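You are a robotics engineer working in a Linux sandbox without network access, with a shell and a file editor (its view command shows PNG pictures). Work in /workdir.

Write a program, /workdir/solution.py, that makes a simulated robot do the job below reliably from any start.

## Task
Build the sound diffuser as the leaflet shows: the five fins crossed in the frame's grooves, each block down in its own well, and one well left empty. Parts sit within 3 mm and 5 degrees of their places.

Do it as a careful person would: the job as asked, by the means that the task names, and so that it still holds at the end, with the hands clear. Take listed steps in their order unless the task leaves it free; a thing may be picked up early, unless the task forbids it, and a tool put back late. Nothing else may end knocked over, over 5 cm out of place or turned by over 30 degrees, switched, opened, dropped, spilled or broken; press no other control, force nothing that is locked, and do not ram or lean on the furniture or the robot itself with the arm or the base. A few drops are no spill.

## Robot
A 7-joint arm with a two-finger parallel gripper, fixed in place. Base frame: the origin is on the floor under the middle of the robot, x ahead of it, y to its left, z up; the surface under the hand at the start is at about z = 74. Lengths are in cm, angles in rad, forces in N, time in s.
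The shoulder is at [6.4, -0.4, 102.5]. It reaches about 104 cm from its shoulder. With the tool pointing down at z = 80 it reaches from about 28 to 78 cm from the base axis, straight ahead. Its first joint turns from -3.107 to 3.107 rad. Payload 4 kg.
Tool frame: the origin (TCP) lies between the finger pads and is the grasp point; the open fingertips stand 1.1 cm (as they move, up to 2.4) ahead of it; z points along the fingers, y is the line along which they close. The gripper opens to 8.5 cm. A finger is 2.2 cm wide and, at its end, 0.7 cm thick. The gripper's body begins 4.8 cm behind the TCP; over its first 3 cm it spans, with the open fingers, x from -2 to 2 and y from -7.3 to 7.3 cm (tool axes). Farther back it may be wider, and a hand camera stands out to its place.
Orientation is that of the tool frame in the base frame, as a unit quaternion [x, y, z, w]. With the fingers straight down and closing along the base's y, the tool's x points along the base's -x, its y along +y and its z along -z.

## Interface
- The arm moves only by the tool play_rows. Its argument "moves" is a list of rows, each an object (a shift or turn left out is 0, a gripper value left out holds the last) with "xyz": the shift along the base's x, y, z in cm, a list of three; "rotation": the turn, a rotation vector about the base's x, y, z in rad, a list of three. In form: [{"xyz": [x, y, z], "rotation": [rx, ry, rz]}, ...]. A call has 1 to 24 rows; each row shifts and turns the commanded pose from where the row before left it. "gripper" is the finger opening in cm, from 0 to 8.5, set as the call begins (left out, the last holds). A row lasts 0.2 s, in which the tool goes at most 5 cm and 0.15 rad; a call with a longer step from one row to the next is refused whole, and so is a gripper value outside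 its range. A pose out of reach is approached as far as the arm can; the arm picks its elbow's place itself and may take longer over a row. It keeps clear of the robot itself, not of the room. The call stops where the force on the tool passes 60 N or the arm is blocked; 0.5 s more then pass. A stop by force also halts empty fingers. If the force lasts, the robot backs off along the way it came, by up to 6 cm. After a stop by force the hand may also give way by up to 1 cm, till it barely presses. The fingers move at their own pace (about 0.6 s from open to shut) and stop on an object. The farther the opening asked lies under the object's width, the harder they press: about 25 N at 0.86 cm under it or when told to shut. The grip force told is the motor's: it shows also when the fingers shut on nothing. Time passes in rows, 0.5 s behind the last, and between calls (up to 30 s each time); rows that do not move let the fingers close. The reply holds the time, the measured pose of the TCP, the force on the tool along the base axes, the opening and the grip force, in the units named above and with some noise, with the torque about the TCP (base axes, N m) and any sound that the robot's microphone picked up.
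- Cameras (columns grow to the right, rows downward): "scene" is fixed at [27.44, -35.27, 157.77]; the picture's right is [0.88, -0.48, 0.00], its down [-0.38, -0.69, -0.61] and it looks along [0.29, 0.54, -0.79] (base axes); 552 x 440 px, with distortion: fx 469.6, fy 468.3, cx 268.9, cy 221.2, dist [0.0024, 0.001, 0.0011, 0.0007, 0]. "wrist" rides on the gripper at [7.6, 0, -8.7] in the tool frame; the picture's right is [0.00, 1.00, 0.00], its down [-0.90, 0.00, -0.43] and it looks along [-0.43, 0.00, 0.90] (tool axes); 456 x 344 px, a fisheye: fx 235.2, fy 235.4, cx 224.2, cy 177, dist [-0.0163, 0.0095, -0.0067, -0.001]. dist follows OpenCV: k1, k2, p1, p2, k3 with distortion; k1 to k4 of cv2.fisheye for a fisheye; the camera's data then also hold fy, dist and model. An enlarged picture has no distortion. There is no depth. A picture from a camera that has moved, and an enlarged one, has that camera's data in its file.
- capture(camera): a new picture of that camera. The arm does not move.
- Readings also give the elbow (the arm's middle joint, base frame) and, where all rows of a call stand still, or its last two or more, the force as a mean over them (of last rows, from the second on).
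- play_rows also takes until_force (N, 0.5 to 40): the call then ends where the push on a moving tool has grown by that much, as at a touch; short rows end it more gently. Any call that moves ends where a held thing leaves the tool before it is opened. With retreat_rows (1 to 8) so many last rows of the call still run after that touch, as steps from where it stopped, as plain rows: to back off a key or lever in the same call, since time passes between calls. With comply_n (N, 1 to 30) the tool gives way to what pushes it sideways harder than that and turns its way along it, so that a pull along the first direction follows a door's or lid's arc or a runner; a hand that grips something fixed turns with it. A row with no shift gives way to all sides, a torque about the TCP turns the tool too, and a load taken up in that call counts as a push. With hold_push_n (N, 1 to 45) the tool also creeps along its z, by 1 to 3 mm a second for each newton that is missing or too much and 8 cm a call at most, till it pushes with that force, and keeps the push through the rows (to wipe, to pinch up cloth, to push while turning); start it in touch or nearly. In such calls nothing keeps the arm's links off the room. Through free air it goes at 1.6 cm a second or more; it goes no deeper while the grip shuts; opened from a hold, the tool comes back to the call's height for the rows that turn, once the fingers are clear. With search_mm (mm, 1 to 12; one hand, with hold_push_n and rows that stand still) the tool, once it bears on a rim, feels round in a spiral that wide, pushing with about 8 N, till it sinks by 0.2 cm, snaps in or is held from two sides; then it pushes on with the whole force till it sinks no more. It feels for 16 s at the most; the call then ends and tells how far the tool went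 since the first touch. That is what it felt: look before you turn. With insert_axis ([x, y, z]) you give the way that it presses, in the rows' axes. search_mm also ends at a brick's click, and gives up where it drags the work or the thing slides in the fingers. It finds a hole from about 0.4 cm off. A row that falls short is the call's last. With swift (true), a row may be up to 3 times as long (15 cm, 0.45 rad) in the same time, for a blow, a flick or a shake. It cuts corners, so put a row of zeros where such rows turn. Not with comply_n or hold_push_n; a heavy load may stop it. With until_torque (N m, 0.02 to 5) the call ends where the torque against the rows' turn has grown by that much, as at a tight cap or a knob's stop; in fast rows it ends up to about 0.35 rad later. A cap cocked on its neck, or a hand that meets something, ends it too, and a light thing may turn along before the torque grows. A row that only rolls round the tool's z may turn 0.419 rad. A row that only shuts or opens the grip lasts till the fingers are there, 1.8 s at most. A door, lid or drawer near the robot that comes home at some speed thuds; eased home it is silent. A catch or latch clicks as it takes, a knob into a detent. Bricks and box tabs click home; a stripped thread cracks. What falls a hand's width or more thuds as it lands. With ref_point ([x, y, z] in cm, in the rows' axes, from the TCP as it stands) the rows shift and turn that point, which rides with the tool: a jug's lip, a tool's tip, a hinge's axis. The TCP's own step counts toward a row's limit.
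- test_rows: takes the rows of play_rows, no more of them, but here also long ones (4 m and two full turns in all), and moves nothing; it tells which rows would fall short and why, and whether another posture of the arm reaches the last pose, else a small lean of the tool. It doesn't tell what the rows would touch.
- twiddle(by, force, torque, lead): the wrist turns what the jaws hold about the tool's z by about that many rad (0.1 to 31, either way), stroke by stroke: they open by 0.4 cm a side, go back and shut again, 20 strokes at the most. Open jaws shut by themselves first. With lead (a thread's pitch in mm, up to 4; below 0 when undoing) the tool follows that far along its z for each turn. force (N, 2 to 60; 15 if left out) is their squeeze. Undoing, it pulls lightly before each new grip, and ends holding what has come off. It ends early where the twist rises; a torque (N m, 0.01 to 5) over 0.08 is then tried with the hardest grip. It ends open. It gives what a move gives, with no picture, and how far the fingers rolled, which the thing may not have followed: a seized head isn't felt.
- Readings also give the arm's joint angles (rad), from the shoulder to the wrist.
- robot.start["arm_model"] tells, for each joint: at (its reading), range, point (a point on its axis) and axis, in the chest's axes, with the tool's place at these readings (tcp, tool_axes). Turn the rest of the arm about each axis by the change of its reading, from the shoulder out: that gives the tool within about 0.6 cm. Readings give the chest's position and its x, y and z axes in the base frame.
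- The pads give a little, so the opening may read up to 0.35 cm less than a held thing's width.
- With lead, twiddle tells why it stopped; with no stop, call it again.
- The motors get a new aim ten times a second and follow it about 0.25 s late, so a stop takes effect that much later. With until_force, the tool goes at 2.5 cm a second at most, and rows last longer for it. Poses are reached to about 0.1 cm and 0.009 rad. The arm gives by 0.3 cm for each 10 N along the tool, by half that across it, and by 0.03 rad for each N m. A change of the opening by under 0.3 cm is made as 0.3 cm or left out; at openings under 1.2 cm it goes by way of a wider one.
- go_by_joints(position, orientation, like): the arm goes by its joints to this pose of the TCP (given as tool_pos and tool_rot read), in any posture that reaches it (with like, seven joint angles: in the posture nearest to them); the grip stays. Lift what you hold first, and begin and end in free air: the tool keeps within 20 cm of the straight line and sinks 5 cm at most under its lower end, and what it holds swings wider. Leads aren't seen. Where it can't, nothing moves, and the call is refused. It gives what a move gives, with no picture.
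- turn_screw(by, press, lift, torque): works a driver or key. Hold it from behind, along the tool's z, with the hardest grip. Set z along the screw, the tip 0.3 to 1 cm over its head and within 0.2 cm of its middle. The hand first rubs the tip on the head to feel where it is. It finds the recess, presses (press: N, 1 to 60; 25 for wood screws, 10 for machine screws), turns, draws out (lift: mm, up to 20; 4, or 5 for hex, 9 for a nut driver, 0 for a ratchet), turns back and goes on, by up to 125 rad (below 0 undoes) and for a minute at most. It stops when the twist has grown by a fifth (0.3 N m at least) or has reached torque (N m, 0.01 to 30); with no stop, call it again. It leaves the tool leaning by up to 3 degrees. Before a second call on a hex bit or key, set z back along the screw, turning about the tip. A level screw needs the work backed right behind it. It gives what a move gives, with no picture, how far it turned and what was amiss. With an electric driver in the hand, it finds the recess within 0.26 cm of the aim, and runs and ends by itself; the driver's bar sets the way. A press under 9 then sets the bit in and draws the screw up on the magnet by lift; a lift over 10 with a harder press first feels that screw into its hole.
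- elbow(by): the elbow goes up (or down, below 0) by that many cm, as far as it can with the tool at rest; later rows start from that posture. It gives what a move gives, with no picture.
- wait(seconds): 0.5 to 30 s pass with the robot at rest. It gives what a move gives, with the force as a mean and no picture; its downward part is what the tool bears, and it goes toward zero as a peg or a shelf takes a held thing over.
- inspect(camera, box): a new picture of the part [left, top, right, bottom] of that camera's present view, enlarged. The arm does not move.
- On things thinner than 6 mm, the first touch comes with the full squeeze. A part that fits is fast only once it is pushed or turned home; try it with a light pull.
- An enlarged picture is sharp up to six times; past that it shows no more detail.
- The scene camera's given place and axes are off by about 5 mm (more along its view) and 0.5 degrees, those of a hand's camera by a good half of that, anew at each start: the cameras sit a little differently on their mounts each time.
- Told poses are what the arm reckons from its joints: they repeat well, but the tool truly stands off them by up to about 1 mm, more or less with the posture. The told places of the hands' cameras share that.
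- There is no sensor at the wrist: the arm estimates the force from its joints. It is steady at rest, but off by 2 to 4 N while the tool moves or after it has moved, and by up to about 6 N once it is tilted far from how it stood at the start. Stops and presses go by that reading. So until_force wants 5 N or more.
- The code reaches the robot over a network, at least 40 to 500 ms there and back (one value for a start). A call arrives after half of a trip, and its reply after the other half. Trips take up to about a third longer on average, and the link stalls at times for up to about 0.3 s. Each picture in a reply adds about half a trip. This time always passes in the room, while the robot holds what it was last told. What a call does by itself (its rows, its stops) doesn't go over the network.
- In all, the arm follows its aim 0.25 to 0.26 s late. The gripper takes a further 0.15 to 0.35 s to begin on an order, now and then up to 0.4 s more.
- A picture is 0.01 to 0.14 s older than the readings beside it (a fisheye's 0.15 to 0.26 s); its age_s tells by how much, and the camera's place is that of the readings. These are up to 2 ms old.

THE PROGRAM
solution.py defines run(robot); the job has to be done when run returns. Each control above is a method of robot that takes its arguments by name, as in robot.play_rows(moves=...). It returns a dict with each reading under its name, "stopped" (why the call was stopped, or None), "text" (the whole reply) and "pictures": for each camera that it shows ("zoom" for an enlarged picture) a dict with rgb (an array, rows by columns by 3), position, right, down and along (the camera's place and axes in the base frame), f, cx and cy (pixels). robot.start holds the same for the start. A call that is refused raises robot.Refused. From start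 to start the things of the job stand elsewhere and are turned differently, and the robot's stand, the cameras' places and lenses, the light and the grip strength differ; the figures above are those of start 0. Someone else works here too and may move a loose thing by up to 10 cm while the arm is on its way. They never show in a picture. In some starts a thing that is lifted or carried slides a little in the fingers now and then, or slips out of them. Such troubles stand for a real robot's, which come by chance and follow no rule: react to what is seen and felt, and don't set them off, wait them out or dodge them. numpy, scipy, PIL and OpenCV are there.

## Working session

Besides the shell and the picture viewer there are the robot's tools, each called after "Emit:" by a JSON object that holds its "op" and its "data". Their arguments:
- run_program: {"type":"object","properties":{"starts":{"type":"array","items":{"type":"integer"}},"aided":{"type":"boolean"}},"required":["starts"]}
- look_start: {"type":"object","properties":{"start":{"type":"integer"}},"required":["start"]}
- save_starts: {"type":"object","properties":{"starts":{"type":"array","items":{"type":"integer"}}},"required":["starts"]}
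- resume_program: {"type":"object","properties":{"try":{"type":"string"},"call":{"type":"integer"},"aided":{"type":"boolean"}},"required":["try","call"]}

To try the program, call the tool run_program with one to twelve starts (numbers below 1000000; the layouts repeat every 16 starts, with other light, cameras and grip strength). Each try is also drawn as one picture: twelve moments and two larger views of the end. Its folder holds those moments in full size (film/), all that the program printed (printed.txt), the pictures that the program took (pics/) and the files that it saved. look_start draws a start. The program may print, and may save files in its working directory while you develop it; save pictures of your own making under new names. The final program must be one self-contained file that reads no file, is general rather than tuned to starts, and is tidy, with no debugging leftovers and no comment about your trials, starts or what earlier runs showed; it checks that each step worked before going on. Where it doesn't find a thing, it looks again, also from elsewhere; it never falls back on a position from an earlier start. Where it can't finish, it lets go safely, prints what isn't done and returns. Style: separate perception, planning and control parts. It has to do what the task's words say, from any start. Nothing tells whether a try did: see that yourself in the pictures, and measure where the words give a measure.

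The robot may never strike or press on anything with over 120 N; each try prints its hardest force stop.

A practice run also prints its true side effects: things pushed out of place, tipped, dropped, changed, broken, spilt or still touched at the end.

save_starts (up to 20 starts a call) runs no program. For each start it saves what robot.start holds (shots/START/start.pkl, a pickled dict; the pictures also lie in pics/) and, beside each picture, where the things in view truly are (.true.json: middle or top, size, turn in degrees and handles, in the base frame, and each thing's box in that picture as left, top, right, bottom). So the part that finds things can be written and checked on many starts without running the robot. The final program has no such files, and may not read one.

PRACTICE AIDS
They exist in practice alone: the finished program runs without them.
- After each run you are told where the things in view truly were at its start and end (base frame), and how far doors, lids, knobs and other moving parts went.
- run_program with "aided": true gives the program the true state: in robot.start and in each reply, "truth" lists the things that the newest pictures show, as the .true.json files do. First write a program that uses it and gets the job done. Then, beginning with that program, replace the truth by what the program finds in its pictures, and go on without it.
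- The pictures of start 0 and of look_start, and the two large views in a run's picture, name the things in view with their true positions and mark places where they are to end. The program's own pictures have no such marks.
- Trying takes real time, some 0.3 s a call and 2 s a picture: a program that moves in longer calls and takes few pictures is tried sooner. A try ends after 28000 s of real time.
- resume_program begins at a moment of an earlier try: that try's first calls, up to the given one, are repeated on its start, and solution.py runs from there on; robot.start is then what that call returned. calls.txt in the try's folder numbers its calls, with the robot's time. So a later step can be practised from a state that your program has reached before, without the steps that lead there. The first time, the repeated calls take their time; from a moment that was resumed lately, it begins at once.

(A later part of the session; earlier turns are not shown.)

```bash
cd /workdir; cat src/p5_planning.py
```

```text
# ======================================================================================================
# Planning: reach, routes and viewpoints
# ======================================================================================================

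DOWN = np.diag([1.0, -1.0, -1.0])
LONGEST_SPAN = 72.2             # from the shoulder to the wrist


@dataclass
class Room:
    """What is known to stand on the table."""
    frame: np.ndarray
    leaflet: np.ndarray = None
    loose: list = field(default_factory=list)
    placed: dict = field(default_factory=dict)      # the part in each slot that is done
    clips: list = field(default_factory=list)
    clutter: list = field(default_factory=list)     # boxes that are only known roughly
    bare_spots: list = field(default_factory=list)

    def home(self):
        return home_pose(bearing(self.frame[:3, 3]))

    def parts(self, but=None):
        return [part.box for part in [*self.loose, *self.placed.values()] if part is not but]

    def walls(self):
        return [box.moved(self.frame) for box in WALLS]

    def solids(self, but=None):
        leaflet = [] if self.leaflet is None else [LEAFLET.hull.grown(0.5).moved(self.leaflet)]
        level = [box.moved(self.frame) for box in (TABLE, BOARD, FLOOR)]
        return level + self.walls() + leaflet + self.clips + self.parts(but)


def hand_rotation(fingers, yaw):
    """The hand with its fingers along a direction, and its camera toward yaw once it is swung upright."""
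    return turn(swing(-Z, unit(fingers))) @ turn(yaw * Z) @ DOWN


def hand_yaw(tool):
    return heading(turn(swing(tool[:3, 2], -Z)) @ tool[:3, 0])


def wrist(tool):
    return tool[:3, 3] - HAND_LENGTH * tool[:3, 2]


def bearing(point):
    return heading(point - SHOULDER)


def strain(tool, slack=0.0):
    """How awkward a pose is for the arm with its elbow up: 0 at ease, infinite out of reach."""
    span = np.linalg.norm(wrist(tool) - SHOULDER)
    if not 29 < span <= LONGEST_SPAN:
        return np.inf
    along = (wrist(tool) - SHOULDER) / span
    side = unit(np.cross(Z, along))
    droop = np.arccos((FOREARM ** 2 + span ** 2 - UPPER_ARM ** 2) / (2 * FOREARM * span))
    forearm = turn(droop * side) @ along
    kink = swing(forearm, tool[:3, 2])
    bend = np.linalg.norm(kink)
    hinge = kink / bend if bend > 0.5 else turn(kink) @ side        # a nearly straight wrist may hinge any way
    twist, roll = np.arccos(np.clip([hinge @ side, -hinge @ tool[:3, 1]], -1, 1))
    if twist > 1.9 + 5 * slack or bend > 1.88 + slack or roll > 2.8 + slack:
        return np.inf
    return float(ramp(span, 69, 75) + ramp(twist, 0.8, 3) + 2 * ramp(bend, 0.7, 0.4) + ramp(roll, 2.0, 3.5))


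def drawn_in(tool):
    """The pose, moved toward the base as far as the arm's length demands."""
    out = wrist(tool) - SHOULDER
    level = np.sqrt(max((LONGEST_SPAN - 0.01) ** 2 - out[2] ** 2, 0))
    return shifted(tool, -max(0, np.hypot(*out[:2]) - level) * unit(out * [1, 1, 0]))


def steps(start, end, length, angle):
    """Poses from start to end; the hand turns the way round that keeps the last joint off its stops."""
    bearings = [bearing(wrist(tool)) for tool in (start, end)]
    yaw = hand_yaw(start)
    roll = wrap(hand_yaw(end) - bearings[1]) - wrap(yaw - bearings[0]) + wrap(bearings[1] - bearings[0])
    ends = [swing(-Z, tool[:3, 2]) for tool in (start, end)]
    way, tilt = end[:3, 3] - start[:3, 3], ends[1] - ends[0]
    count = int(np.ceil(max(np.linalg.norm(way) / length, (abs(roll) + np.linalg.norm(tilt)) / angle, 1)))
    return [pose(start[:3, 3] + share * way, turn(ends[0] + share * tilt) @ turn((yaw + share * roll) * Z) @ DOWN)
            for share in np.arange(1, count + 1) / count]


def home_pose(azimuth):
    return pose(SHOULDER + [44 * np.cos(azimuth), 44 * np.sin(azimuth), 2], hand_rotation(-Z, azimuth))


def low_route(start, end, boxes, solids, clutter, bearable):
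    """The lowest way up, across and down on which the boxes keep clear, as three lists of poses; or None."""
    def column(tool, height):
        top = shifted(tool, max(0, height - tool[2, 3]) * Z)
        return [tool, *map(drawn_in, steps(tool, top, 2.0, 1.0))]

    at_ends = np.minimum(gaps(boxes, solids, [start, end]) - 0.1, 0.25)
    inside = home_pose(bearing((start[:3, 3] + end[:3, 3]) / 2))
    for stops, height in itertools.product(([], [inside]), min(start[2, 3], end[2, 3]) + np.arange(0, 32, 2)):
        up, down = column(start, height), column(end, height)[::-1]
        corners = [up[-1], *(shifted(stop, (height - stop[2, 3]) * Z) for stop in stops), down[0]]
        across = [drawn_in(tool) for a, b in zip(corners, corners[1:]) for tool in steps(a, b, 2.5, 0.13)]
        if (gaps(boxes, solids + clutter, [up[-1], *across], 1.5).min() > 1.4
                and gaps(boxes, solids, up).min() > at_ends[0] and gaps(boxes, solids, down).min() > at_ends[1]
                and all(strain(tool, 0.14) < bearable for tool in across + down)):
            return [up[1:], across, down[1:]]
    return None


def plan_route(start, end, boxes, room, but=None):
    """The legs of a clear route for the boxes of the hand and its load, if need be by way of home; or None."""
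    solids = room.solids(but)
    for bearable, corners in itertools.product((1.5, 9), ([start, end], [start, room.home(), end])):
        routes = [low_route(a, b, boxes, solids, room.clutter, bearable) for a, b in zip(corners, corners[1:])]
        if all(routes):
            return sum(routes, [])
    return None


def plan_view(eye, target, yaw, room):
    """A hand pose that looks at the target from about the eye, with the camera as near to yaw as may be."""
    inward, options = unit((SHOULDER - eye) * [1, 1, 0] + 15 * Z), []
    for back, steeper, roll in itertools.product(range(-4, 25, 4), (0, 0.35, 0.7), np.radians(np.arange(-180, 180, 20))):
        place = eye + back * inward
        rotation = hand_rotation((target - place) * [1 - steeper, 1 - steeper, 1], yaw + roll) @ turn(0.14 * Y)
        tool = pose(place - rotation @ CAMERA_ON_HAND[:3, 3], rotation)
        if strain(tool) < 0.7:
            options.append((strain(tool) + 0.4 * abs(roll) + 0.08 * abs(back) + steeper, tool))
    for _, tool in sorted(options, key=lambda option: option[0]):
        if gaps(hand_boxes(FULL_OPENING), room.solids() + room.clutter, [tool])[0] > 2:
            return tool
    return None


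# ======================================================================================================
# Planning: grasps and moves
# ======================================================================================================

@dataclass(frozen=True)
class Slot:
    """A place in the frame: the n-th fin of a kind, or the well (row, column) of a block."""
    kind: str
    index: tuple

    def nominal(self):
        if self.kind == "long":
            return pose([middles(ROWS - 1)[self.index[0]], 0, -DEPTH / 2], turn(np.pi / 2 * Z))
        if self.kind == "short":
            return pose([0, middles(COLUMNS - 1)[self.index[0]], -DEPTH / 2])
        return pose([middles(ROWS)[self.index[0]], middles(COLUMNS)[self.index[1]], BLOCK_LENGTH[self.kind] / 2 - DEPTH])

    def __str__(self):
        return f"{self.kind} {'fin' if self.kind in FIN_LENGTH else 'block'} {self.index}"


def slots_in_order(plan):
    fins = [Slot(kind, (n,)) for kind in FIN_LENGTH for n in range(STOCK[kind])]
    return fins + [Slot(colour, well) for colour in BLOCK_LENGTH for well in sorted(plan) if plan[well] == colour]


def symmetries(kind, flips):
    """The turns that leave a part looking the same, with or without those that turn a block end over end."""
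    if kind in FIN_LENGTH:
        return [pose(), spun(np.pi * Z)]
    return [spun(flip * np.pi * X) @ spun(n * np.pi / 2 * Z) for flip in range(1 + flips) for n in range(4)]


def misplacement(part, slot, frame):
    """How far the farthest corner of a part is from where it belongs in the slot."""
    corners, goal = part.shape.hull.corners(), frame @ slot.nominal()
    return min(np.linalg.norm(carry(part.pose @ same, corners) - carry(goal, corners), axis=1).max()
               for same in symmetries(part.kind, True))


@dataclass
class Grasp:
    tool: np.ndarray            # the hand's pose as seen from the part
    width: float                # of the part between the pads
    cost: float
    margin: float = 0.15        # the least gap that the hand may keep to other things

    @staticmethod
    def by_tip(tip, rotation, width, *rest):
        return Grasp(pose(tip - fingertip(width) * rotation[:, 2], rotation), width, *rest)


def grasps_of(kind):
    """Blocks are held near their top, fins by their faces from above or, if they lie flat, by their long edges."""
    if kind in BLOCK_LENGTH:
        return [Grasp.by_tip([0.8 * np.sin(pitch), 0, BLOCK_LENGTH[kind] / 2 - depth], turn(-pitch * Y) @ DOWN, BLOCK_WIDTH,
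                             0.8 * abs(pitch) + 0.35 * abs(depth - 2.8))
                for pitch in np.radians(np.arange(-90, 91, 7.5)) for depth in (1.2, 1.6, 2.1, 2.7, 3.3)]
    half = FIN_LENGTH[kind] / 2
    faces = [Grasp.by_tip([along, 0, DEPTH / 2 - depth], turn(-pitch * Y) @ DOWN, FIN_THICKNESS,
                          1.5 * abs(pitch) + 0.2 * abs(along) + 1.7 - depth)
             for depth in (1.7, 1.1) for pitch in np.radians([0, -10, 10, -20, 20, -30, 30, -40, 40])
             for along in np.arange(-13, 14) * 0.45]
    from_below = [replace(grasp, tool=spun(np.pi * X) @ grasp.tool, cost=grasp.cost + 2) for grasp in faces[:81]]
    edges = [Grasp.by_tip([along, side * (FIN_THICKNESS / 2 - 0.05), 0],
                          np.column_stack([X * way, -side * way * Z, side * Y]), DEPTH, 1 + 0.2 * abs(along), -0.15)
             for side in (-1, 1) for way in (-1, 1) for along in np.arange(-4, 5) * half / 6]
    return faces + from_below + edges


@dataclass
class Move:
    """One carry of a part from where it is to a slot or to a resting place."""
    part: Part
    grasp: Grasp
    origin: np.ndarray          # the part's present pose, in the one of its like turns that the grasp refers to
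    goal: np.ndarray
    opening: float              # of the fingers as they come down
    cost: float
    slot: Slot = None

    def stand_off(self):
        return drawn_in(self.origin @ self.grasp.tool @ pose(-5 * Z))


def backed_off(tool, by):
    """Where the hand goes after letting go: up, or back if one finger is under the part."""
    return tool @ pose(-by * Z) if abs(tool[2, 1]) > 0.5 else shifted(tool, by * Z)


def tool_costs(tools, grasp, opening, ways, room, part):
    """The cost of each hand pose: its strain, and how near things come as the hand leaves it by the given ways."""
    def awkward(tool):
        worst = strain(tool) if tool[2, 2] < 0.1 else np.inf
        if np.isfinite(worst):
            worst = max(worst, strain(shifted(tool, 1.5 * Z)), strain(drawn_in(shifted(tool, 12 * Z)), 0.1) - 0.5)
        return worst + 0.5 * lean(tool[:3, 2]) ** 2

    costs = np.array([awkward(tool) for tool in tools])
    fit = np.flatnonzero(np.isfinite(costs))
    if len(fit):
        swept = [tools[n] for n in fit] + [way(tools[n]) for way in ways for n in fit]
        hard, soft = (gaps(hand_boxes(opening), things, swept, 1.0).reshape(-1, len(fit)).min(0)
                      for things in (room.solids(part), room.clutter))
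        costs[fit] += np.where(hard < grasp.margin, np.inf, 2 * np.maximum(0.6 - hard, 0)) + 0.7 * np.maximum(0.5 - soft, 0)
    return costs


PICKING = [lambda tool: tool @ pose(-2.5 * Z), lambda tool: tool @ pose(-5 * Z), lambda tool: shifted(tool, 2.5 * Z)]
LEAVING = [lambda tool: backed_off(tool, 2.5), lambda tool: backed_off(tool, 5)]


def has_routes(move, hover, room):
    """Whether the hand can get to the part, and with it to a height over the goal."""
    grasp = move.grasp
    loaded = hand_boxes(grasp.width) + [move.part.shape.hull.moved(inverse(grasp.tool))]
    lifted, over = (drawn_in(shifted(place @ grasp.tool, by * Z)) for place, by in ((move.origin, 2), (move.goal, hover)))
    return bool(plan_route(room.home(), move.stand_off(), hand_boxes(move.opening), room)
                and plan_route(lifted, over, loaded, room, move.part))


def plan_move(part, goals, hover, room, goal_cost=lambda goal, tool: 0.0):
    """The cheapest carry of a part to one of the goals, or None."""
    moves, origins = [], [part.pose @ same for same in symmetries(part.kind, True)]
    for grasp in sorted(grasps_of(part.kind), key=lambda grasp: grasp.cost):
        bound = sorted(move.cost for move in moves)[2] if len(moves) > 2 else np.inf
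        if grasp.cost >= bound:
            break
        openings, tools = grasp.width + np.array([1.8, 1.0]), [origin @ grasp.tool for origin in origins]
        picks = np.array([tool_costs(tools, grasp, opening, PICKING, room, part) for opening in openings]) + [[0], [0.4]]
        picks[:, gaps(hand_boxes(grasp.width), room.solids(part), tools, 1.0) < grasp.margin] = np.inf
        if grasp.cost + picks.min() >= bound:
            continue
        puts = np.array([goal_cost(goal, goal @ grasp.tool) for goal in goals], float)
        fit = np.flatnonzero(np.isfinite(puts))
        puts[fit] += tool_costs([goals[n] @ grasp.tool for n in fit], grasp, grasp.width + 0.8, LEAVING, room, part)
        if np.isfinite(puts.min()):
            wide, origin = np.unravel_index(picks.argmin(), picks.shape)
            moves.append(Move(part, grasp, origins[origin], goals[puts.argmin()], openings[wide],
                              grasp.cost + picks.min() + puts.min()))
    moves.sort(key=lambda move: move.cost)
    return next((move for move in moves[:5] if has_routes(move, hover, room)), None)


def plan_insertion(part, slot, room):
    """A carry straight into the slot, with the wrist camera in sight of the edge that goes in first."""
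    def sight(goal, tool):
        if lean(tool[:3, 2]) > 0.72:
            return np.inf
        if part.kind in FIN_LENGTH:
            return 0.0
        eye = carry(shifted(tool, 3 * Z), CAMERA_ON_HAND[:3, 3])
        foot = carry(shifted(goal, 3 * Z), part.shape.hull.half * [1, 0, -1])
        if unit(eye - foot) @ goal[:3, 0] < 0.13:
            return np.inf
        return 0.5 * any(other.box.hides(eye, foot) for other in room.placed.values())

    goals = [room.frame @ slot.nominal() @ same for same in symmetries(part.kind, False)]
    move = plan_move(part, goals, DEPTH + hover_height(slot, room), room, sight)
    return move and replace(move, slot=slot)


def resting_poses(part, room):
    """Lists of poses for a part on bare spots within easy reach: first standing, then lying."""
    half = part.shape.hull.half
    things = room.parts(part) + room.clutter + [BOARD.grown(-3.0 * (X + Y)).moved(room.frame)]
    spots = [spot for spot in room.bare_spots if 27 < np.hypot(*(spot - SHOULDER)[:2]) < 62
             and np.linalg.norm((spot - part.pose[:3, 3])[:2]) > 5
             and all(box.distance(spot) > max(7, half[0] + 3) for box in things)]
    spots.sort(key=lambda spot: np.linalg.norm(spot - (part.pose[:3, 3] + room.frame[:3, 3]) / 2))
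    axis = X if part.kind in FIN_LENGTH else Y
    standing, lying = [pose(half[2] * Z)], [pose(half[1] * Z, turn(side * np.pi / 2 * axis)) for side in (-1, 1)]
    for rests, spot in itertools.product((standing, lying), spots[:16:4]):
        yield [pose(spot, turn(yaw * Z)) @ rest for yaw in np.radians(np.arange(0, 360, 30)) for rest in rests]


def plan_parking(part, room):
    """A carry that stands a part on a bare spot or, failing that, lays it there."""
    return next(filter(None, (plan_move(part, goals, 2, room) for goals in resting_poses(part, room))), None)


def plan_rest(part, tool, width, room):
    """A resting place for a part that is in the hand already."""
    grasp = Grasp(inverse(part.pose) @ tool, width, 0.0, -0.15)
    for goals in resting_poses(part, room):
        costs = tool_costs([goal @ grasp.tool for goal in goals], grasp, width + 0.8, LEAVING, room, None)
        if np.isfinite(costs.min()):
            return goals[costs.argmin()]
    raise Trouble("found no resting place for the part")


def plan_perch(fin, slot, room):
    """A carry that lays a flat fin on top of a standing block, from where it can be taken by its faces."""
    for block in sorted(room.loose, key=lambda block: -block.box.corners()[:, 2].max()):
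        if block.kind not in ("teal", "brown") or lean(block.pose[:3, 2]) > 0.02:
            continue
        top = block.pose[:3, 3] + (BLOCK_LENGTH[block.kind] + FIN_THICKNESS) / 2 * Z
        for yaw, side in itertools.product(np.radians(np.arange(0, 360, 22.5)), (-1, 1)):
            perch = pose(top, turn(yaw * Z) @ turn(side * np.pi / 2 * X))
            perched = Part(fin.kind, perch)
            after = replace(room, loose=[perched] + [other for other in room.loose if other is not fin])
            if gaps([perched.box.grown(X + Z)], room.parts(block))[0] > 0.3:
                move = plan_move(fin, [perch], 2, room)
                if move and plan_insertion(perched, slot, after):
                    return move
    return None


def plan_next(slot, room):
    """The next carry toward filling a slot: straight in, by a resting place, or of a block that is in the way."""
    def cheapest(moves):
        return min(filter(None, moves), key=lambda move: move.cost, default=None)

    parts = [part for part in room.loose if part.kind == slot.kind]
    blocks = [part for part in room.loose if part.kind in BLOCK_LENGTH]
    if not parts:
        raise Trouble(f"found no part for the {slot}")
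    goal = SHAPES[slot.kind].hull.moved(room.frame @ slot.nominal())
    in_the_way = [block for block in blocks if block.kind != slot.kind and gaps([goal.grown(3 * Z - 0.3)], [block.box])[0] < 0]
    move = cheapest(plan_parking(block, room) for block in in_the_way)
    move = move or cheapest(plan_insertion(part, slot, room) for part in parts)
    if slot.kind in BLOCK_LENGTH:
        move = move or cheapest(plan_parking(part, room) for part in parts)
        helpers = [block for block in blocks if block.kind != slot.kind]
    else:
        move = move or cheapest(plan_perch(part, slot, room) for part in parts)
        helpers = [block for block in blocks if block.kind in ("teal", "brown")]
    for block in sorted(helpers, key=lambda block: min(apart(block.pose, part.pose)[0] for part in parts)):
        move = move or plan_parking(block, room)
    if not move:
        raise Trouble(f"found no way to take the part for the {slot}")
    return move


def centred(held, grasp):
    """A part's pose in the hand once the pads have closed on it, which centres it and turns its faces to theirs."""
    normal = held[:3, :3] @ grasp.tool[:3, 1]
    return pose(held[:3, 3] * [1, 0, 1], turn(swing(normal, Y)) @ held[:3, :3])


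def hover_height(slot, room):
    """How far over the rim a part must be to clear the blocks around its slot."""
    around = SHAPES[slot.kind].hull.moved(room.frame @ slot.nominal())
    tops = [part.box.corners()[:, 2].max() for part in room.placed.values() if gaps([around], [part.box])[0] < 2]
    return max(tops + [room.frame[2, 3]]) - room.frame[2, 3] + 1.0


def play_offset(slot, room):
    """How far the middle of a slot lies off its nominal place, given how the fins sit within their play."""
    def offset(kind, n):
        fin = Slot(kind, (n,))
        if fin not in room.placed:
            return np.zeros(3)
        return np.clip((inverse(room.frame) @ room.placed[fin].pose - fin.nominal())[:3, 3], -0.12, 0.12)

    if slot.kind == "long":
        return np.zeros(3)
    if slot.kind == "short":
        offsets = np.array([np.zeros(3), offset("long", 0), offset("long", 1)])
        return np.array([offsets[1:, 0].mean(), (offsets[:, 1].min() + offsets[:, 1].max()) / 2, 0])
    row, column = slot.index
    return ((offset("long", row - 1) + offset("long", row)) * X + (offset("short", column - 1) + offset("short", column)) * Y) / 2


RETRY_SHIFTS = 0.05 * np.array([0 * X, 0 * X, X + Y, -X - Y, X - Y, Y - X, 3 * X, -3 * X])     # in the part's axes
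```

```bash
cd /workdir; cat src/p6_control.py src/p7_job.py
```

```text
# ======================================================================================================
# Control
# ======================================================================================================

class Arm:
    """Moves the hand, works the fingers and takes pictures."""

    def __init__(self, robot):
        self.robot = robot
        self.mounts = {"wrist": pose(), "scene": pose()}    # how each camera truly sits on its mount
        self.holding = None                                 # the width of what is in the fingers
        self._read(robot.start)
        self.aim = self.tool                                # where the rows played so far have sent the hand

    def _read(self, reply):
        self.tool = pose(reply["tool_pos"], Rotation.from_quat(reply["tool_rot"]).as_matrix())
        self.opening, self.joints = reply["opening"], np.array(reply["joint angles"])
        self.elbow, self.stopped = np.array(reply["elbow"]), reply["stopped"]
        self.force = np.array(reply["contact_force"])

    def _play(self, path, **options):
        """Plays a path in as many calls as it takes, until one is stopped."""
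        for first in range(0, len(path), 24):
            poses = [self.aim, *path[first:first + 24]]
            rows = [{"xyz": (b[:3, 3] - a[:3, 3]).tolist(), "rotation": turn_vector(b[:3, :3] @ a[:3, :3].T).tolist()}
                    for a, b in zip(poses, poses[1:])]
            try:
                self._read(self.robot.play_rows(moves=rows, **options))
            except self.robot.Refused as refusal:
                raise Trouble(f"a move was refused: {refusal}")
            self.aim = poses[-1]
            if self.stopped:
                passed = [between(a, b, share) for a, b in zip(poses, poses[1:]) for share in np.linspace(0, 1, 21)]
                self.aim = min(passed, key=lambda tool: np.dot(apart(tool, self.tool), [1, 10]))
                note("      stopped:", self.stopped[:90], self.force, np.array(apart(self.aim, self.tool)))
            if np.dot(apart(self.aim, self.tool), [1, 10]) > 0.9:
                note("      off aim", np.array(apart(self.aim, self.tool)), self.joints)
                self.aim = self.tool
            if self.holding and self.opening < self.holding - min(0.5, 0.6 * self.holding):
                self.holding = None
                raise Trouble("the part slipped out of the fingers")
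            if self.stopped:
                return

    def follow(self, *legs):
        """Follows lists of poses through free air, with a pause at the end of each."""
        path = []
        for leg in filter(None, legs):
            for tool in leg:
                path += steps(path[-1] if path else self.aim, tool, 4.0, 0.14)
            path += [leg[-1]]
        self._play(path)
        if self.stopped or (path and apart(self.tool, path[-1])[0] > 1.0):
            raise Trouble(f"the arm fell short: {self.stopped}")
        self.aim = between(self.aim, self.tool, 0.25)

    def feel(self, target, force, pace=0.5):
        """Moves slowly and stops at a touch. Tells whether it was stopped."""
        self._play(steps(self.aim, target, pace, 0.04), until_force=force)
        return bool(self.stopped)

    def settle(self, target, points):
        """Brings points of the hand exactly over their places; the joints stick, so it may take a few runs."""
        for _ in range(5):
            above = shifted(target, 0.5 * Z)
            self.follow(steps(self.aim, above, 0.6, 0.04), steps(above, target, 0.25, 0.04))
            miss = np.abs(carry(self.tool, points) - carry(target, points))[:, :2].max()
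            note("        miss", (carry(self.tool, points) - carry(target, points))[[0, -1], :2].ravel() * 100)
            if miss < 0.035:
                break
        note("      settle", _ + 1, round(miss, 3))

    def search(self, push, width):
        """Lets the hand feel round in a spiral, pressing down, for the hole that the held part is to enter."""
        self._read(self.robot.play_rows(moves=[{"xyz": [0, 0, 0]}] * 3, hold_push_n=push, search_mm=width,
                                        insert_axis=[0, 0, -1]))
        self.aim = self.tool

    def open(self, opening):
        self.holding = None
        self._play([self.aim] * 2, gripper=float(opening))

    def shut(self, width):
        """Grips a thing of that width. Tells whether it is there."""
        self._play([self.aim] * 5, gripper=max(width - 1.0, 0.0))
        if abs(self.opening - width) < min(0.4, 0.6 * width):
            self.holding = width
        return bool(self.holding)

    def _by_joints(self, tool, like):
        try:
            self._read(self.robot.go_by_joints(position=tool[:3, 3].tolist(), like=like,
                                               orientation=Rotation.from_matrix(tool[:3, :3]).as_quat().tolist()))
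        except self.robot.Refused:
            return False
        self.aim = self.tool
        return True

    def go_home(self, azimuth):
        """From free air well over the table into the plain posture, with the elbow up and the wrist untwisted."""
        home = home_pose(azimuth)
        if self.joints[5] < 0:          # a wrist that is bent backward can only be unwound while it is straight
            straight = pose(wrist(home) - 6 * unit((home[:3, 3] - SHOULDER) * [1, 1, 0]), home[:3, :3] @ turn(1.25 * Y))
            straight = straight @ pose(HAND_LENGTH * Z)
            self.follow([straight])
            self._by_joints(straight @ pose(-HAND_LENGTH * Z) @ spun(-0.25 * Y) @ pose(HAND_LENGTH * Z), [-azimuth, 0.1, 0, 1.8, 0, 0.3, 0])
        if not self._by_joints(home, [-azimuth, 0.3, 0, 1.45, 0, 1.4, 0]):
            self.follow([home])

    def crooked(self):
        """Whether the posture has drifted from the plain one that the plans count on."""
        sideways = np.cross(Z, unit((wrist(self.tool) - SHOULDER) * [1, 1, 0])) @ (self.elbow - SHOULDER)
        return abs(sideways) > 9 or self.joints[5] < 0 or abs(self.joints[4]) > 2.2

    def _hiding(self, camera):
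        """The boxes of the robot that may hide things from a camera."""
        hand = [box.grown(np.array([0.25, 0.05, 0.25])).moved(self.tool) for box in hand_boxes(self.opening)]
        if camera == "wrist":
            return hand[:1 - len(HAND_BODY)]
        joints = [SHOULDER - 30 * Z, SHOULDER, self.elbow, wrist(self.tool)]
        return hand + [limb(a, b, 6.0) for a, b in zip(joints, joints[1:])]

    def look(self, camera, points=None):
        """A view of all that the camera sees, or enlarged around some points."""
        if points is None:
            picture = self.robot.capture(camera=camera)["pictures"][camera]
        else:
            whole = dict(self.robot.start["pictures"][camera])
            if camera == "wrist":
                right, down, along, position = (self.tool @ CAMERA_ON_HAND)[:3].T
                whole.update(right=right, down=down, along=along, position=position)
            view, border = View(whole, self.mounts[camera]), np.array([70, 0] if camera == "wrist" else [0, 0])
            pixels = view.project(points)
            low = np.clip(pixels.min(0) - 5, border, view.size - border - 30)
            high = np.clip(pixels.max(0) + 5, low + 30, view.size - border)
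            picture = self.robot.inspect(camera=camera, box=[int(v) for v in (*low, *high)])["pictures"]["zoom"]
        return View(picture, self.mounts[camera], self._hiding(camera))


# ======================================================================================================
# The job
# ======================================================================================================

# Where the wrist camera looks from and to, as seen from the frame; in calibration, with its turn about the sight line
CALIBRATION_VIEWS = [((6, 0, 22), 0), ((0, 9, 22), 1.5), ((-7, 4, 22), 2.3), ((0, -9, 22), -1.5), ((-8, -8, 19), -2.3)]
SURVEY_VIEWS = [((3, -8, 28), (0, -20, 0), 0.9), ((2, -34, 26), (-4, -22, 0), -0.3), ((-20, -26, 27), (-14, -22, 0), -1.3),
                ((-16, -8, 32), (-16, -2, 0), -1.5), ((6, 8, 30), (8, 22, 0), -1.5), ((-22, 14, 28), (-20, 24, 0), -1.5),
                ((-6, 24, 34), (-16, 24, 0), 0), ((12, 26, 32), (16, 32, 0), 0), ((0, 46, 30), (8, 32, 0), 1.0),
                ((-24, 42, 28), (-18, 28, 0), 0.8)]
SURVEY_OFFSETS = [(0, 0, 0), (4, -6, -3)]


class Job:
    def __init__(self, robot):
        self.arm = Arm(robot)
        self.room = None
        self.palettes = {}
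        self.slots = []
        self.load = None            # the part in the fingers, with its pose as seen from the hand
        self.load_views = []        # wrist views of the load since it last moved in the fingers, as seen from the hand
        self.just_surveyed = False

    # ---- getting about

    def travel(self, target):
        """Goes to a pose by a clear route, with whatever the hand holds."""
        boxes = hand_boxes(self.arm.opening) + ([self.load.box] if self.load else [])
        route = plan_route(self.arm.aim, target, boxes, self.room)
        if not route:
            raise Trouble("found no clear way for the hand")
        self.arm.follow(*route)

    def straighten(self):
        """Takes the empty hand home and the arm into its plain posture."""
        arm, home = self.arm, self.room.home()
        try:
            self.travel(home)
        except Trouble:
            arm.feel(drawn_in(shifted(arm.aim, max(0, home[2, 3] - arm.aim[2, 3]) * Z)), 25)
        arm.go_home(bearing(home[:3, 3]))

    def view_from(self, eye, target, yaw=None):
        """Takes the wrist camera to a viewpoint. Tells whether there was one within reach."""
        tool = plan_view(eye, target, hand_yaw(self.arm.aim) if yaw is None else yaw, self.room)
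        if tool is not None:
            self.travel(tool)
        return tool is not None

    def glance(self, camera):
        return self.palettes[camera].mark(self.arm.look(camera))

    # ---- finding things

    def locate_frame(self):
        """Finds the frame roughly: in the scene picture, or else from the hand over several parts of the table."""
        fit = find_frame(self.arm.look("scene"))
        for azimuth in (0, 0.5, -0.5, 1.0, -1.0):
            if fit.score > 0.45:
                self.arm.go_home(bearing(fit.pose[:3, 3]))
                return fit.pose
            self.arm.go_home(azimuth)
            self.arm.follow([self.arm.aim @ spun(0.5 * Y)])
            fit = max((find_frame(self.arm.look(camera)) for camera in ("scene", "wrist")), key=lambda fit: fit.score)
        raise Trouble("did not find the frame")

    def calibrate(self):
        """Finds the frame exactly, and by it the true places of both cameras."""
        arm, frame = self.arm, self.locate_frame()
        self.room = room = Room(frame, clutter=[Box.between([-45, -60, -5], [35, 60, 8.5]).moved(frame),
                                                Box.between([20, -30, -5], [40, 30, 22]).moved(frame)])
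        self.view_from(carry(frame, [-4, 0, 27]), frame[:3, 3])
        room.frame = find_frame(arm.look("wrist")).pose
        room.clutter[0] = Box.between([-45, -60, -5], [35, 60, 6.5]).moved(frame)
        views, outline = [], carry(room.frame, FRAME.hull.grown(0.5).corners())
        for eye, yaw in CALIBRATION_VIEWS:
            if self.view_from(carry(room.frame, eye), room.frame[:3, 3], bearing(room.frame[:3, 3]) + yaw):
                views.append(arm.look("wrist", outline))
        arm.mounts["wrist"], room.frame, score = calibrate_mount(views, room.frame)
        note("frame", room.frame[:3, 3], round(score, 2), len(views), "mount", arm.mounts["wrist"][:3, 3])
        if score < 0.5:
            raise Trouble("could not measure the frame")
        for azimuth in (0.7, -0.7, 0):
            self.travel(home_pose(bearing(room.frame[:3, 3]) + azimuth))
            view = arm.look("scene", carry(room.frame, FRAME.hull.grown(4).corners()))
            fit = fit_pose(FRAME, [view], place_frame(view, room.frame, 3).pose, [1, 1, 1, 0.01, 0.01, 0.02], 0.5)
            note("scene", fit.pose[:3, 3] - room.frame[:3, 3], round(fit.score, 2), fit.count)
            if fit.score > 0.6:
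                arm.mounts["scene"] = inverse(view.camera) @ room.frame @ inverse(fit.pose) @ view.camera
                break

    def read_leaflet(self):
        """Finds the leaflet and reads from it which block goes where."""
        room = self.room
        for side in (-14, -5, -22, 4):
            self.view_from(carry(room.frame, [4, side, 30]), carry(room.frame, [10, side + 4, 0]), heading(-room.frame[:3, 1]))
            views = {camera: self.arm.look(camera) for camera in ("wrist", "scene")}
            self.palettes = {camera: Palette([view], room.frame) for camera, view in views.items()}
            fit = find_leaflet(list(views.values()), room.frame)
            plans = [read_plan(views[camera], self.palettes[camera], fit.pose) for camera in views]
            note("leaflet", carry(inverse(room.frame), fit.pose[:3, 3]), round(fit.score, 2), [bool(plan) for plan in plans])
            plans = [plan for plan in plans if plan]
            if fit.score > 0.45 and plans and plans[0] == plans[-1]:
                room.leaflet, room.clutter = fit.pose, room.clutter[:1]
                self.slots = slots_in_order(plans[0])
                return
        raise Trouble("could not read the leaflet")

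    def survey(self):
        """Looks over the whole table for the parts that are not in yet; again from elsewhere if any is in doubt."""
        room, arm, views = self.room, self.arm, []
        arm.open(FULL_OPENING)
        for offset in SURVEY_OFFSETS:
            room.clutter = [Box.between([-45, -60, -5], [35, 60, 8.5]).moved(room.frame)]
            views += [arm.look("wrist") for eye, target, yaw in SURVEY_VIEWS
                      if self.view_from(carry(room.frame, np.add(eye, offset)), carry(room.frame, target),
                                        bearing(carry(room.frame, eye)) + yaw)]
            self.palettes["wrist"] = Palette(views, room.frame)
            if self.take_stock([self.palettes["wrist"].mark(view) for view in views] + [self.glance("scene")]):
                break
        self.just_surveyed = True

    def take_stock(self, views):
        """Notes where the parts are, by views from all round. Tells whether each was found beyond doubt."""
        room = self.room
        known = room.walls() + [part.box for part in room.placed.values()]
        for slot in self.open_slots()[:1]:
            part = fit_seated(slot, views, room.frame, known, 0.06)
            if part:
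                room.placed[slot] = part
                known.append(part.box)
        known.append(LEAFLET.hull.moved(room.leaflet))
        wanted, volume = Counter(slot.kind for slot in self.open_slots()), Volume(views, room.frame, known)
        blocks, sure = find_blocks(volume, views, wanted, known)
        for block in blocks:
            volume.forget(block.box.grown(1.0), ["dark"])
        known += [block.box for block in blocks]
        fins = find_fins(volume, views, {kind: wanted[kind] for kind in FIN_LENGTH}, known)
        room.loose = [settled(part, room.frame) for part in blocks + fins]
        room.clutter, room.bare_spots = find_clutter(volume, blocks), find_bare_spots(views, room.frame)
        keep("survey", views, room)
        return sure and len(room.loose) == wanted.total()

    def open_slots(self):
        return [slot for slot in self.slots if slot not in self.room.placed]

    def check_parts(self):
        """Raises Trouble if a loose part that should be in plain view has gone."""
        room, views = self.room, [self.glance("wrist"), self.glance("scene")]
        for part in room.loose:
            if has_gone(part, views, room.walls() + room.parts(part)):
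                raise Trouble(f"a {part.kind} part is not where it was")

    # ---- handling parts

    def pick(self, move):
        """Takes hold of a part and lifts it."""
        arm, room, grasp = self.arm, self.room, move.grasp
        target = move.origin @ grasp.tool
        arm.open(move.opening)
        self.travel(move.stand_off())
        if not self.just_surveyed:
            self.check_parts()
        self.just_surveyed = False
        if grasp.margin < 0:        # a flat fin: the fingertips find what it lies on, and close just over that
            arm.feel(target @ pose(0.4 * Z), 6, 0.3)
            arm.feel(arm.aim @ pose((fingertip(move.opening) - fingertip(grasp.width) - 0.1) * Z), 20)
        elif arm.feel(target, 10):
            raise Trouble("the fingers met something on the way down")
        if not arm.shut(grasp.width):
            raise Trouble("the fingers did not close on the part")
        self.load = Part(move.part.kind, centred(inverse(arm.tool) @ move.origin, grasp))
        room.loose.remove(move.part)
        self.lift()
        self.load_views = []
        if self.load.kind in FIN_LENGTH:        # its ends show best here, away from the frame
            self.load_views = [arm.look("wrist", self.load_points()).realign(arm.tool, pose())]

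    def load_points(self):
        return self.load.box.moved(self.arm.tool).grown(0.6).skin(2.0)

    def lift(self):
        """Raises the held part off what it stands on, and out of the frame."""
        arm = self.arm
        box = self.load.box.moved(arm.tool)
        inside = gaps([box], [FRAME.hull.moved(self.room.frame)])[0] < 0
        height = max(2, self.room.frame[2, 3] + 0.5 - box.corners()[:, 2].min()) if inside else 2
        if arm.feel(drawn_in(shifted(arm.aim, height * Z)), 15):
            raise Trouble("the part does not come up")

    def let_go(self):
        """Opens the fingers and draws them away. Gives the part as it was left."""
        arm, left = self.arm, Part(self.load.kind, self.arm.tool @ self.load.pose, 0.5)
        arm.open(arm.holding + 0.8)
        self.load = None
        arm.feel(drawn_in(backed_off(arm.aim, 4)), 15)
        return left

    def gauge(self, frame=None):
        """Measures the held part anew. Given about where the frame is, gives it as the wrist camera has it from here."""
        arm, room, load = self.arm, self.room, self.load
        box, others, points = load.box.moved(arm.tool), room.parts(), self.load_points()
        views = [arm.look("wrist", points)]
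        if frame is not None:
            points = np.concatenate([points, carry(frame, FRAME.hull.skin(4.0))])
            views += [arm.look("wrist", points), arm.look("scene", points)]
            frame, trusted = align_on_frame(views[1], views[2], frame, room.frame, others + [box])
            views = views[:2 + trusted]
        else:
            views.append(arm.look("scene", points))
        fit = fit_held(load, arm.tool, views, others + room.walls(), 0.06 if frame is None else 0.03)
        keep("gauge", views, (load, arm.tool, frame, fit.pose, others))
        if load.kind in FIN_LENGTH and frame is not None:
            earlier = [view.realign(pose(), arm.tool) for view in self.load_views]
            keep("earlier", earlier, None)
            unmoved = fit_unmoved(load, arm.tool, views, earlier, others + room.walls())
            note("      unmoved", round(unmoved.score, 2), round(fit.score, 2), (inverse(unmoved.pose) @ fit.pose)[:3, 3], turn_vector((inverse(unmoved.pose) @ fit.pose)[:3, :3]) * 1000)
            fit, earlier = (unmoved, earlier[:3]) if unmoved.score > fit.score - 0.05 else (fit, [])
            self.load_views = [view.realign(arm.tool, pose()) for view in earlier + views[:1]]
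        change = inverse(load.pose) @ inverse(arm.tool) @ fit.pose
        note("    held", change[:3, 3], turn_vector(change[:3, :3]) * 1000, round(fit.score, 2), fit.count, len(views))
        if fit.score < 0.3:
            raise Trouble("the part is not to be seen in the fingers")
        load.pose = inverse(arm.tool) @ fit.pose
        return frame

    def set_down(self, goal):
        """Stands or lays the held part on a resting place."""
        arm = self.arm
        self.travel(drawn_in(shifted(goal, 2 * Z) @ inverse(self.load.pose)))
        self.gauge()
        arm.follow([shifted(goal, 1.0 * Z) @ inverse(self.load.pose)])
        if not arm.feel(shifted(arm.aim, -2.2 * Z), 8, 0.3):
            raise Trouble("found nothing to set the part on")
        note("    set down", (arm.tool @ self.load.pose - goal)[:3, 3])
        arm.feel(shifted(arm.aim, 0.1 * Z), 20)
        self.room.loose.append(settled(self.let_go(), self.room.frame))

    def insert(self, move):
        """Puts the held part into its slot, measuring it against the frame before each stage of the way."""
        arm, room, load, slot = self.arm, self.room, self.load, move.slot
        seat = shifted(inverse(room.frame) @ move.goal, play_offset(slot, room))
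        foot = load.shape.hull.corners()[::2]

        def tool_at(depth, shift=(0, 0, 0)):
            return frame @ shifted(seat, (DEPTH - depth) * Z) @ pose(shift) @ inverse(load.pose)

        def depths():
            return -carry(inverse(frame) @ arm.tool @ load.pose, foot)[:, 2]

        frame, clear = room.frame, hover_height(slot, room)
        self.travel(drawn_in(tool_at(-clear)))
        frame = self.gauge(frame)
        for attempt, shift in enumerate(RETRY_SHIFTS):
            if np.isinf(strain(tool_at(-0.5), 0.1)):
                raise Trouble("the part has turned too far in the fingers")
            arm.follow([drawn_in(tool_at(min(depths().max(), -0.6)))])
            if arm.feel(tool_at(-0.5), 8):
                note("    met something above the rim", depths())
                arm.feel(drawn_in(shifted(arm.aim, Z)), 25)
                frame = self.gauge(frame)
                continue
            if attempt or clear > 1.2 or slot.kind in FIN_LENGTH:
                frame = self.gauge(frame)
            arm.settle(tool_at(-0.35, shift), carry(load.pose, foot))
            for depth in (0.6, 1.9) if slot.kind in FIN_LENGTH else ():
                stopped = arm.feel(tool_at(depth, shift), 8, 0.2)
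                frame = self.gauge(frame)
                note("    stage", depth, depths())
                if stopped or depths().min() < depth - 0.25:
                    break
                arm.feel(tool_at(depth, shift), 8, 0.2)
            else:
                arm.feel(tool_at(DEPTH + 0.6, shift), 8, 0.25)
                note("    down", attempt, depths(), arm.force)
                if slot.kind in BLOCK_LENGTH and attempt and depths().max() < 0.5:
                    arm.search(10, 4)
                    note("    search", depths(), arm.force)
                if depths().max() > DEPTH - 0.3:
                    arm.feel(shifted(arm.aim, 0.15 * Z), 20)
                    self.let_go()
                    return
            arm.feel(shifted(arm.aim, (depths().max() + 0.8) * Z), 25)
            frame = self.gauge(frame)
        raise Trouble(f"the {slot} does not go in")

    def confirm(self, slot):
        """Looks whether a part sits in its slot, and notes how it sits."""
        arm, room = self.arm, self.room
        box = SHAPES[slot.kind].hull.moved(room.frame @ slot.nominal())
        arm.follow([drawn_in(shifted(arm.aim, 3 * Z))])
        arm.open(FULL_OPENING)
        points = np.concatenate([box.corners(), carry(room.frame, FRAME.hull.skin(4.0))])
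        views = [arm.look("wrist", points), arm.look("scene", points)]
        frame, trusted = align_on_frame(*views, room.frame, room.frame, room.parts() + [box])
        part = fit_seated(slot, views[:1 + trusted], frame, room.walls() + room.parts())
        keep("confirm", views, (slot, frame, part))
        if not part:
            raise Trouble(f"the {slot} does not sit right")
        room.placed[slot] = replace(part, pose=room.frame @ inverse(frame) @ part.pose)

    def put_away(self):
        """Puts the held part on a resting place; if there is no way there, lowers it till it bears and lets go."""
        arm = self.arm
        try:
            self.lift()
            self.set_down(plan_rest(replace(self.load, pose=arm.tool @ self.load.pose), arm.tool, arm.holding, self.room))
        except Trouble as trouble:
            note("  put_away", trouble)
            if arm.holding:
                arm.feel(shifted(arm.aim, -30 * Z), 8)
                self.let_go()

    def withdraw(self):
        """Frees the hand and takes it home."""
        arm = self.arm
        if arm.holding:
            self.put_away()
        self.load = None
        arm.open(min(arm.opening + 0.8, FULL_OPENING))
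        arm.feel(drawn_in(backed_off(arm.aim, 4)), 20)
        arm.feel(drawn_in(shifted(arm.aim, max(0, self.room.frame[2, 3] + 14 - arm.aim[2, 3]) * Z)), 20)
        self.straighten()

    # ---- the whole

    def advance(self, slot):
        """Makes one carry toward filling a slot."""
        if self.arm.crooked():
            note("  crooked", self.arm.joints)
            self.straighten()
        move = plan_next(slot, self.room)
        note(slot, move.part.kind, move.part.pose[:3, 3], "pitch", round(np.degrees(np.arcsin(move.grasp.tool[0, 2]))), "at", move.grasp.tool[:3, 3],
             "cost", round(move.cost, 1), "" if move.slot else "PARK", "" if move.slot else move.goal[:3, 3])
        self.pick(move)
        if move.slot:
            self.insert(move)
            self.confirm(slot)
        else:
            self.set_down(move.goal)

    def build(self):
        """Follows the leaflet step by step; after any mishap, frees the hand and looks at everything again."""
        self.calibrate()
        self.read_leaflet()
        self.survey()
        self.room.clips = [clip.moved(fin.pose) for fin in self.room.loose for clip in CLIPS
                           if fin.kind in FIN_LENGTH and fin.pose[2, 2] > 0.99]
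        tries, upset = Counter(), False
        while self.open_slots():
            slot = self.open_slots()[0]
            tries[slot] += 1
            if tries[slot] > 14:
                raise Trouble(f"gave up on the {slot}")
            try:
                if upset:
                    self.withdraw()
                    self.survey()
                    upset = False
                else:
                    self.advance(slot)
            except Trouble as trouble:
                print(f"{slot}: {trouble}")
                upset = True
        self.straighten()


def run(robot):
    job = Job(robot)
    try:
        job.build()
    except Trouble as trouble:
        print(f"Stopped: {trouble}. Not done: {', '.join(map(str, job.open_slots())) or 'everything'}.")
        if job.room:
            job.withdraw()
```

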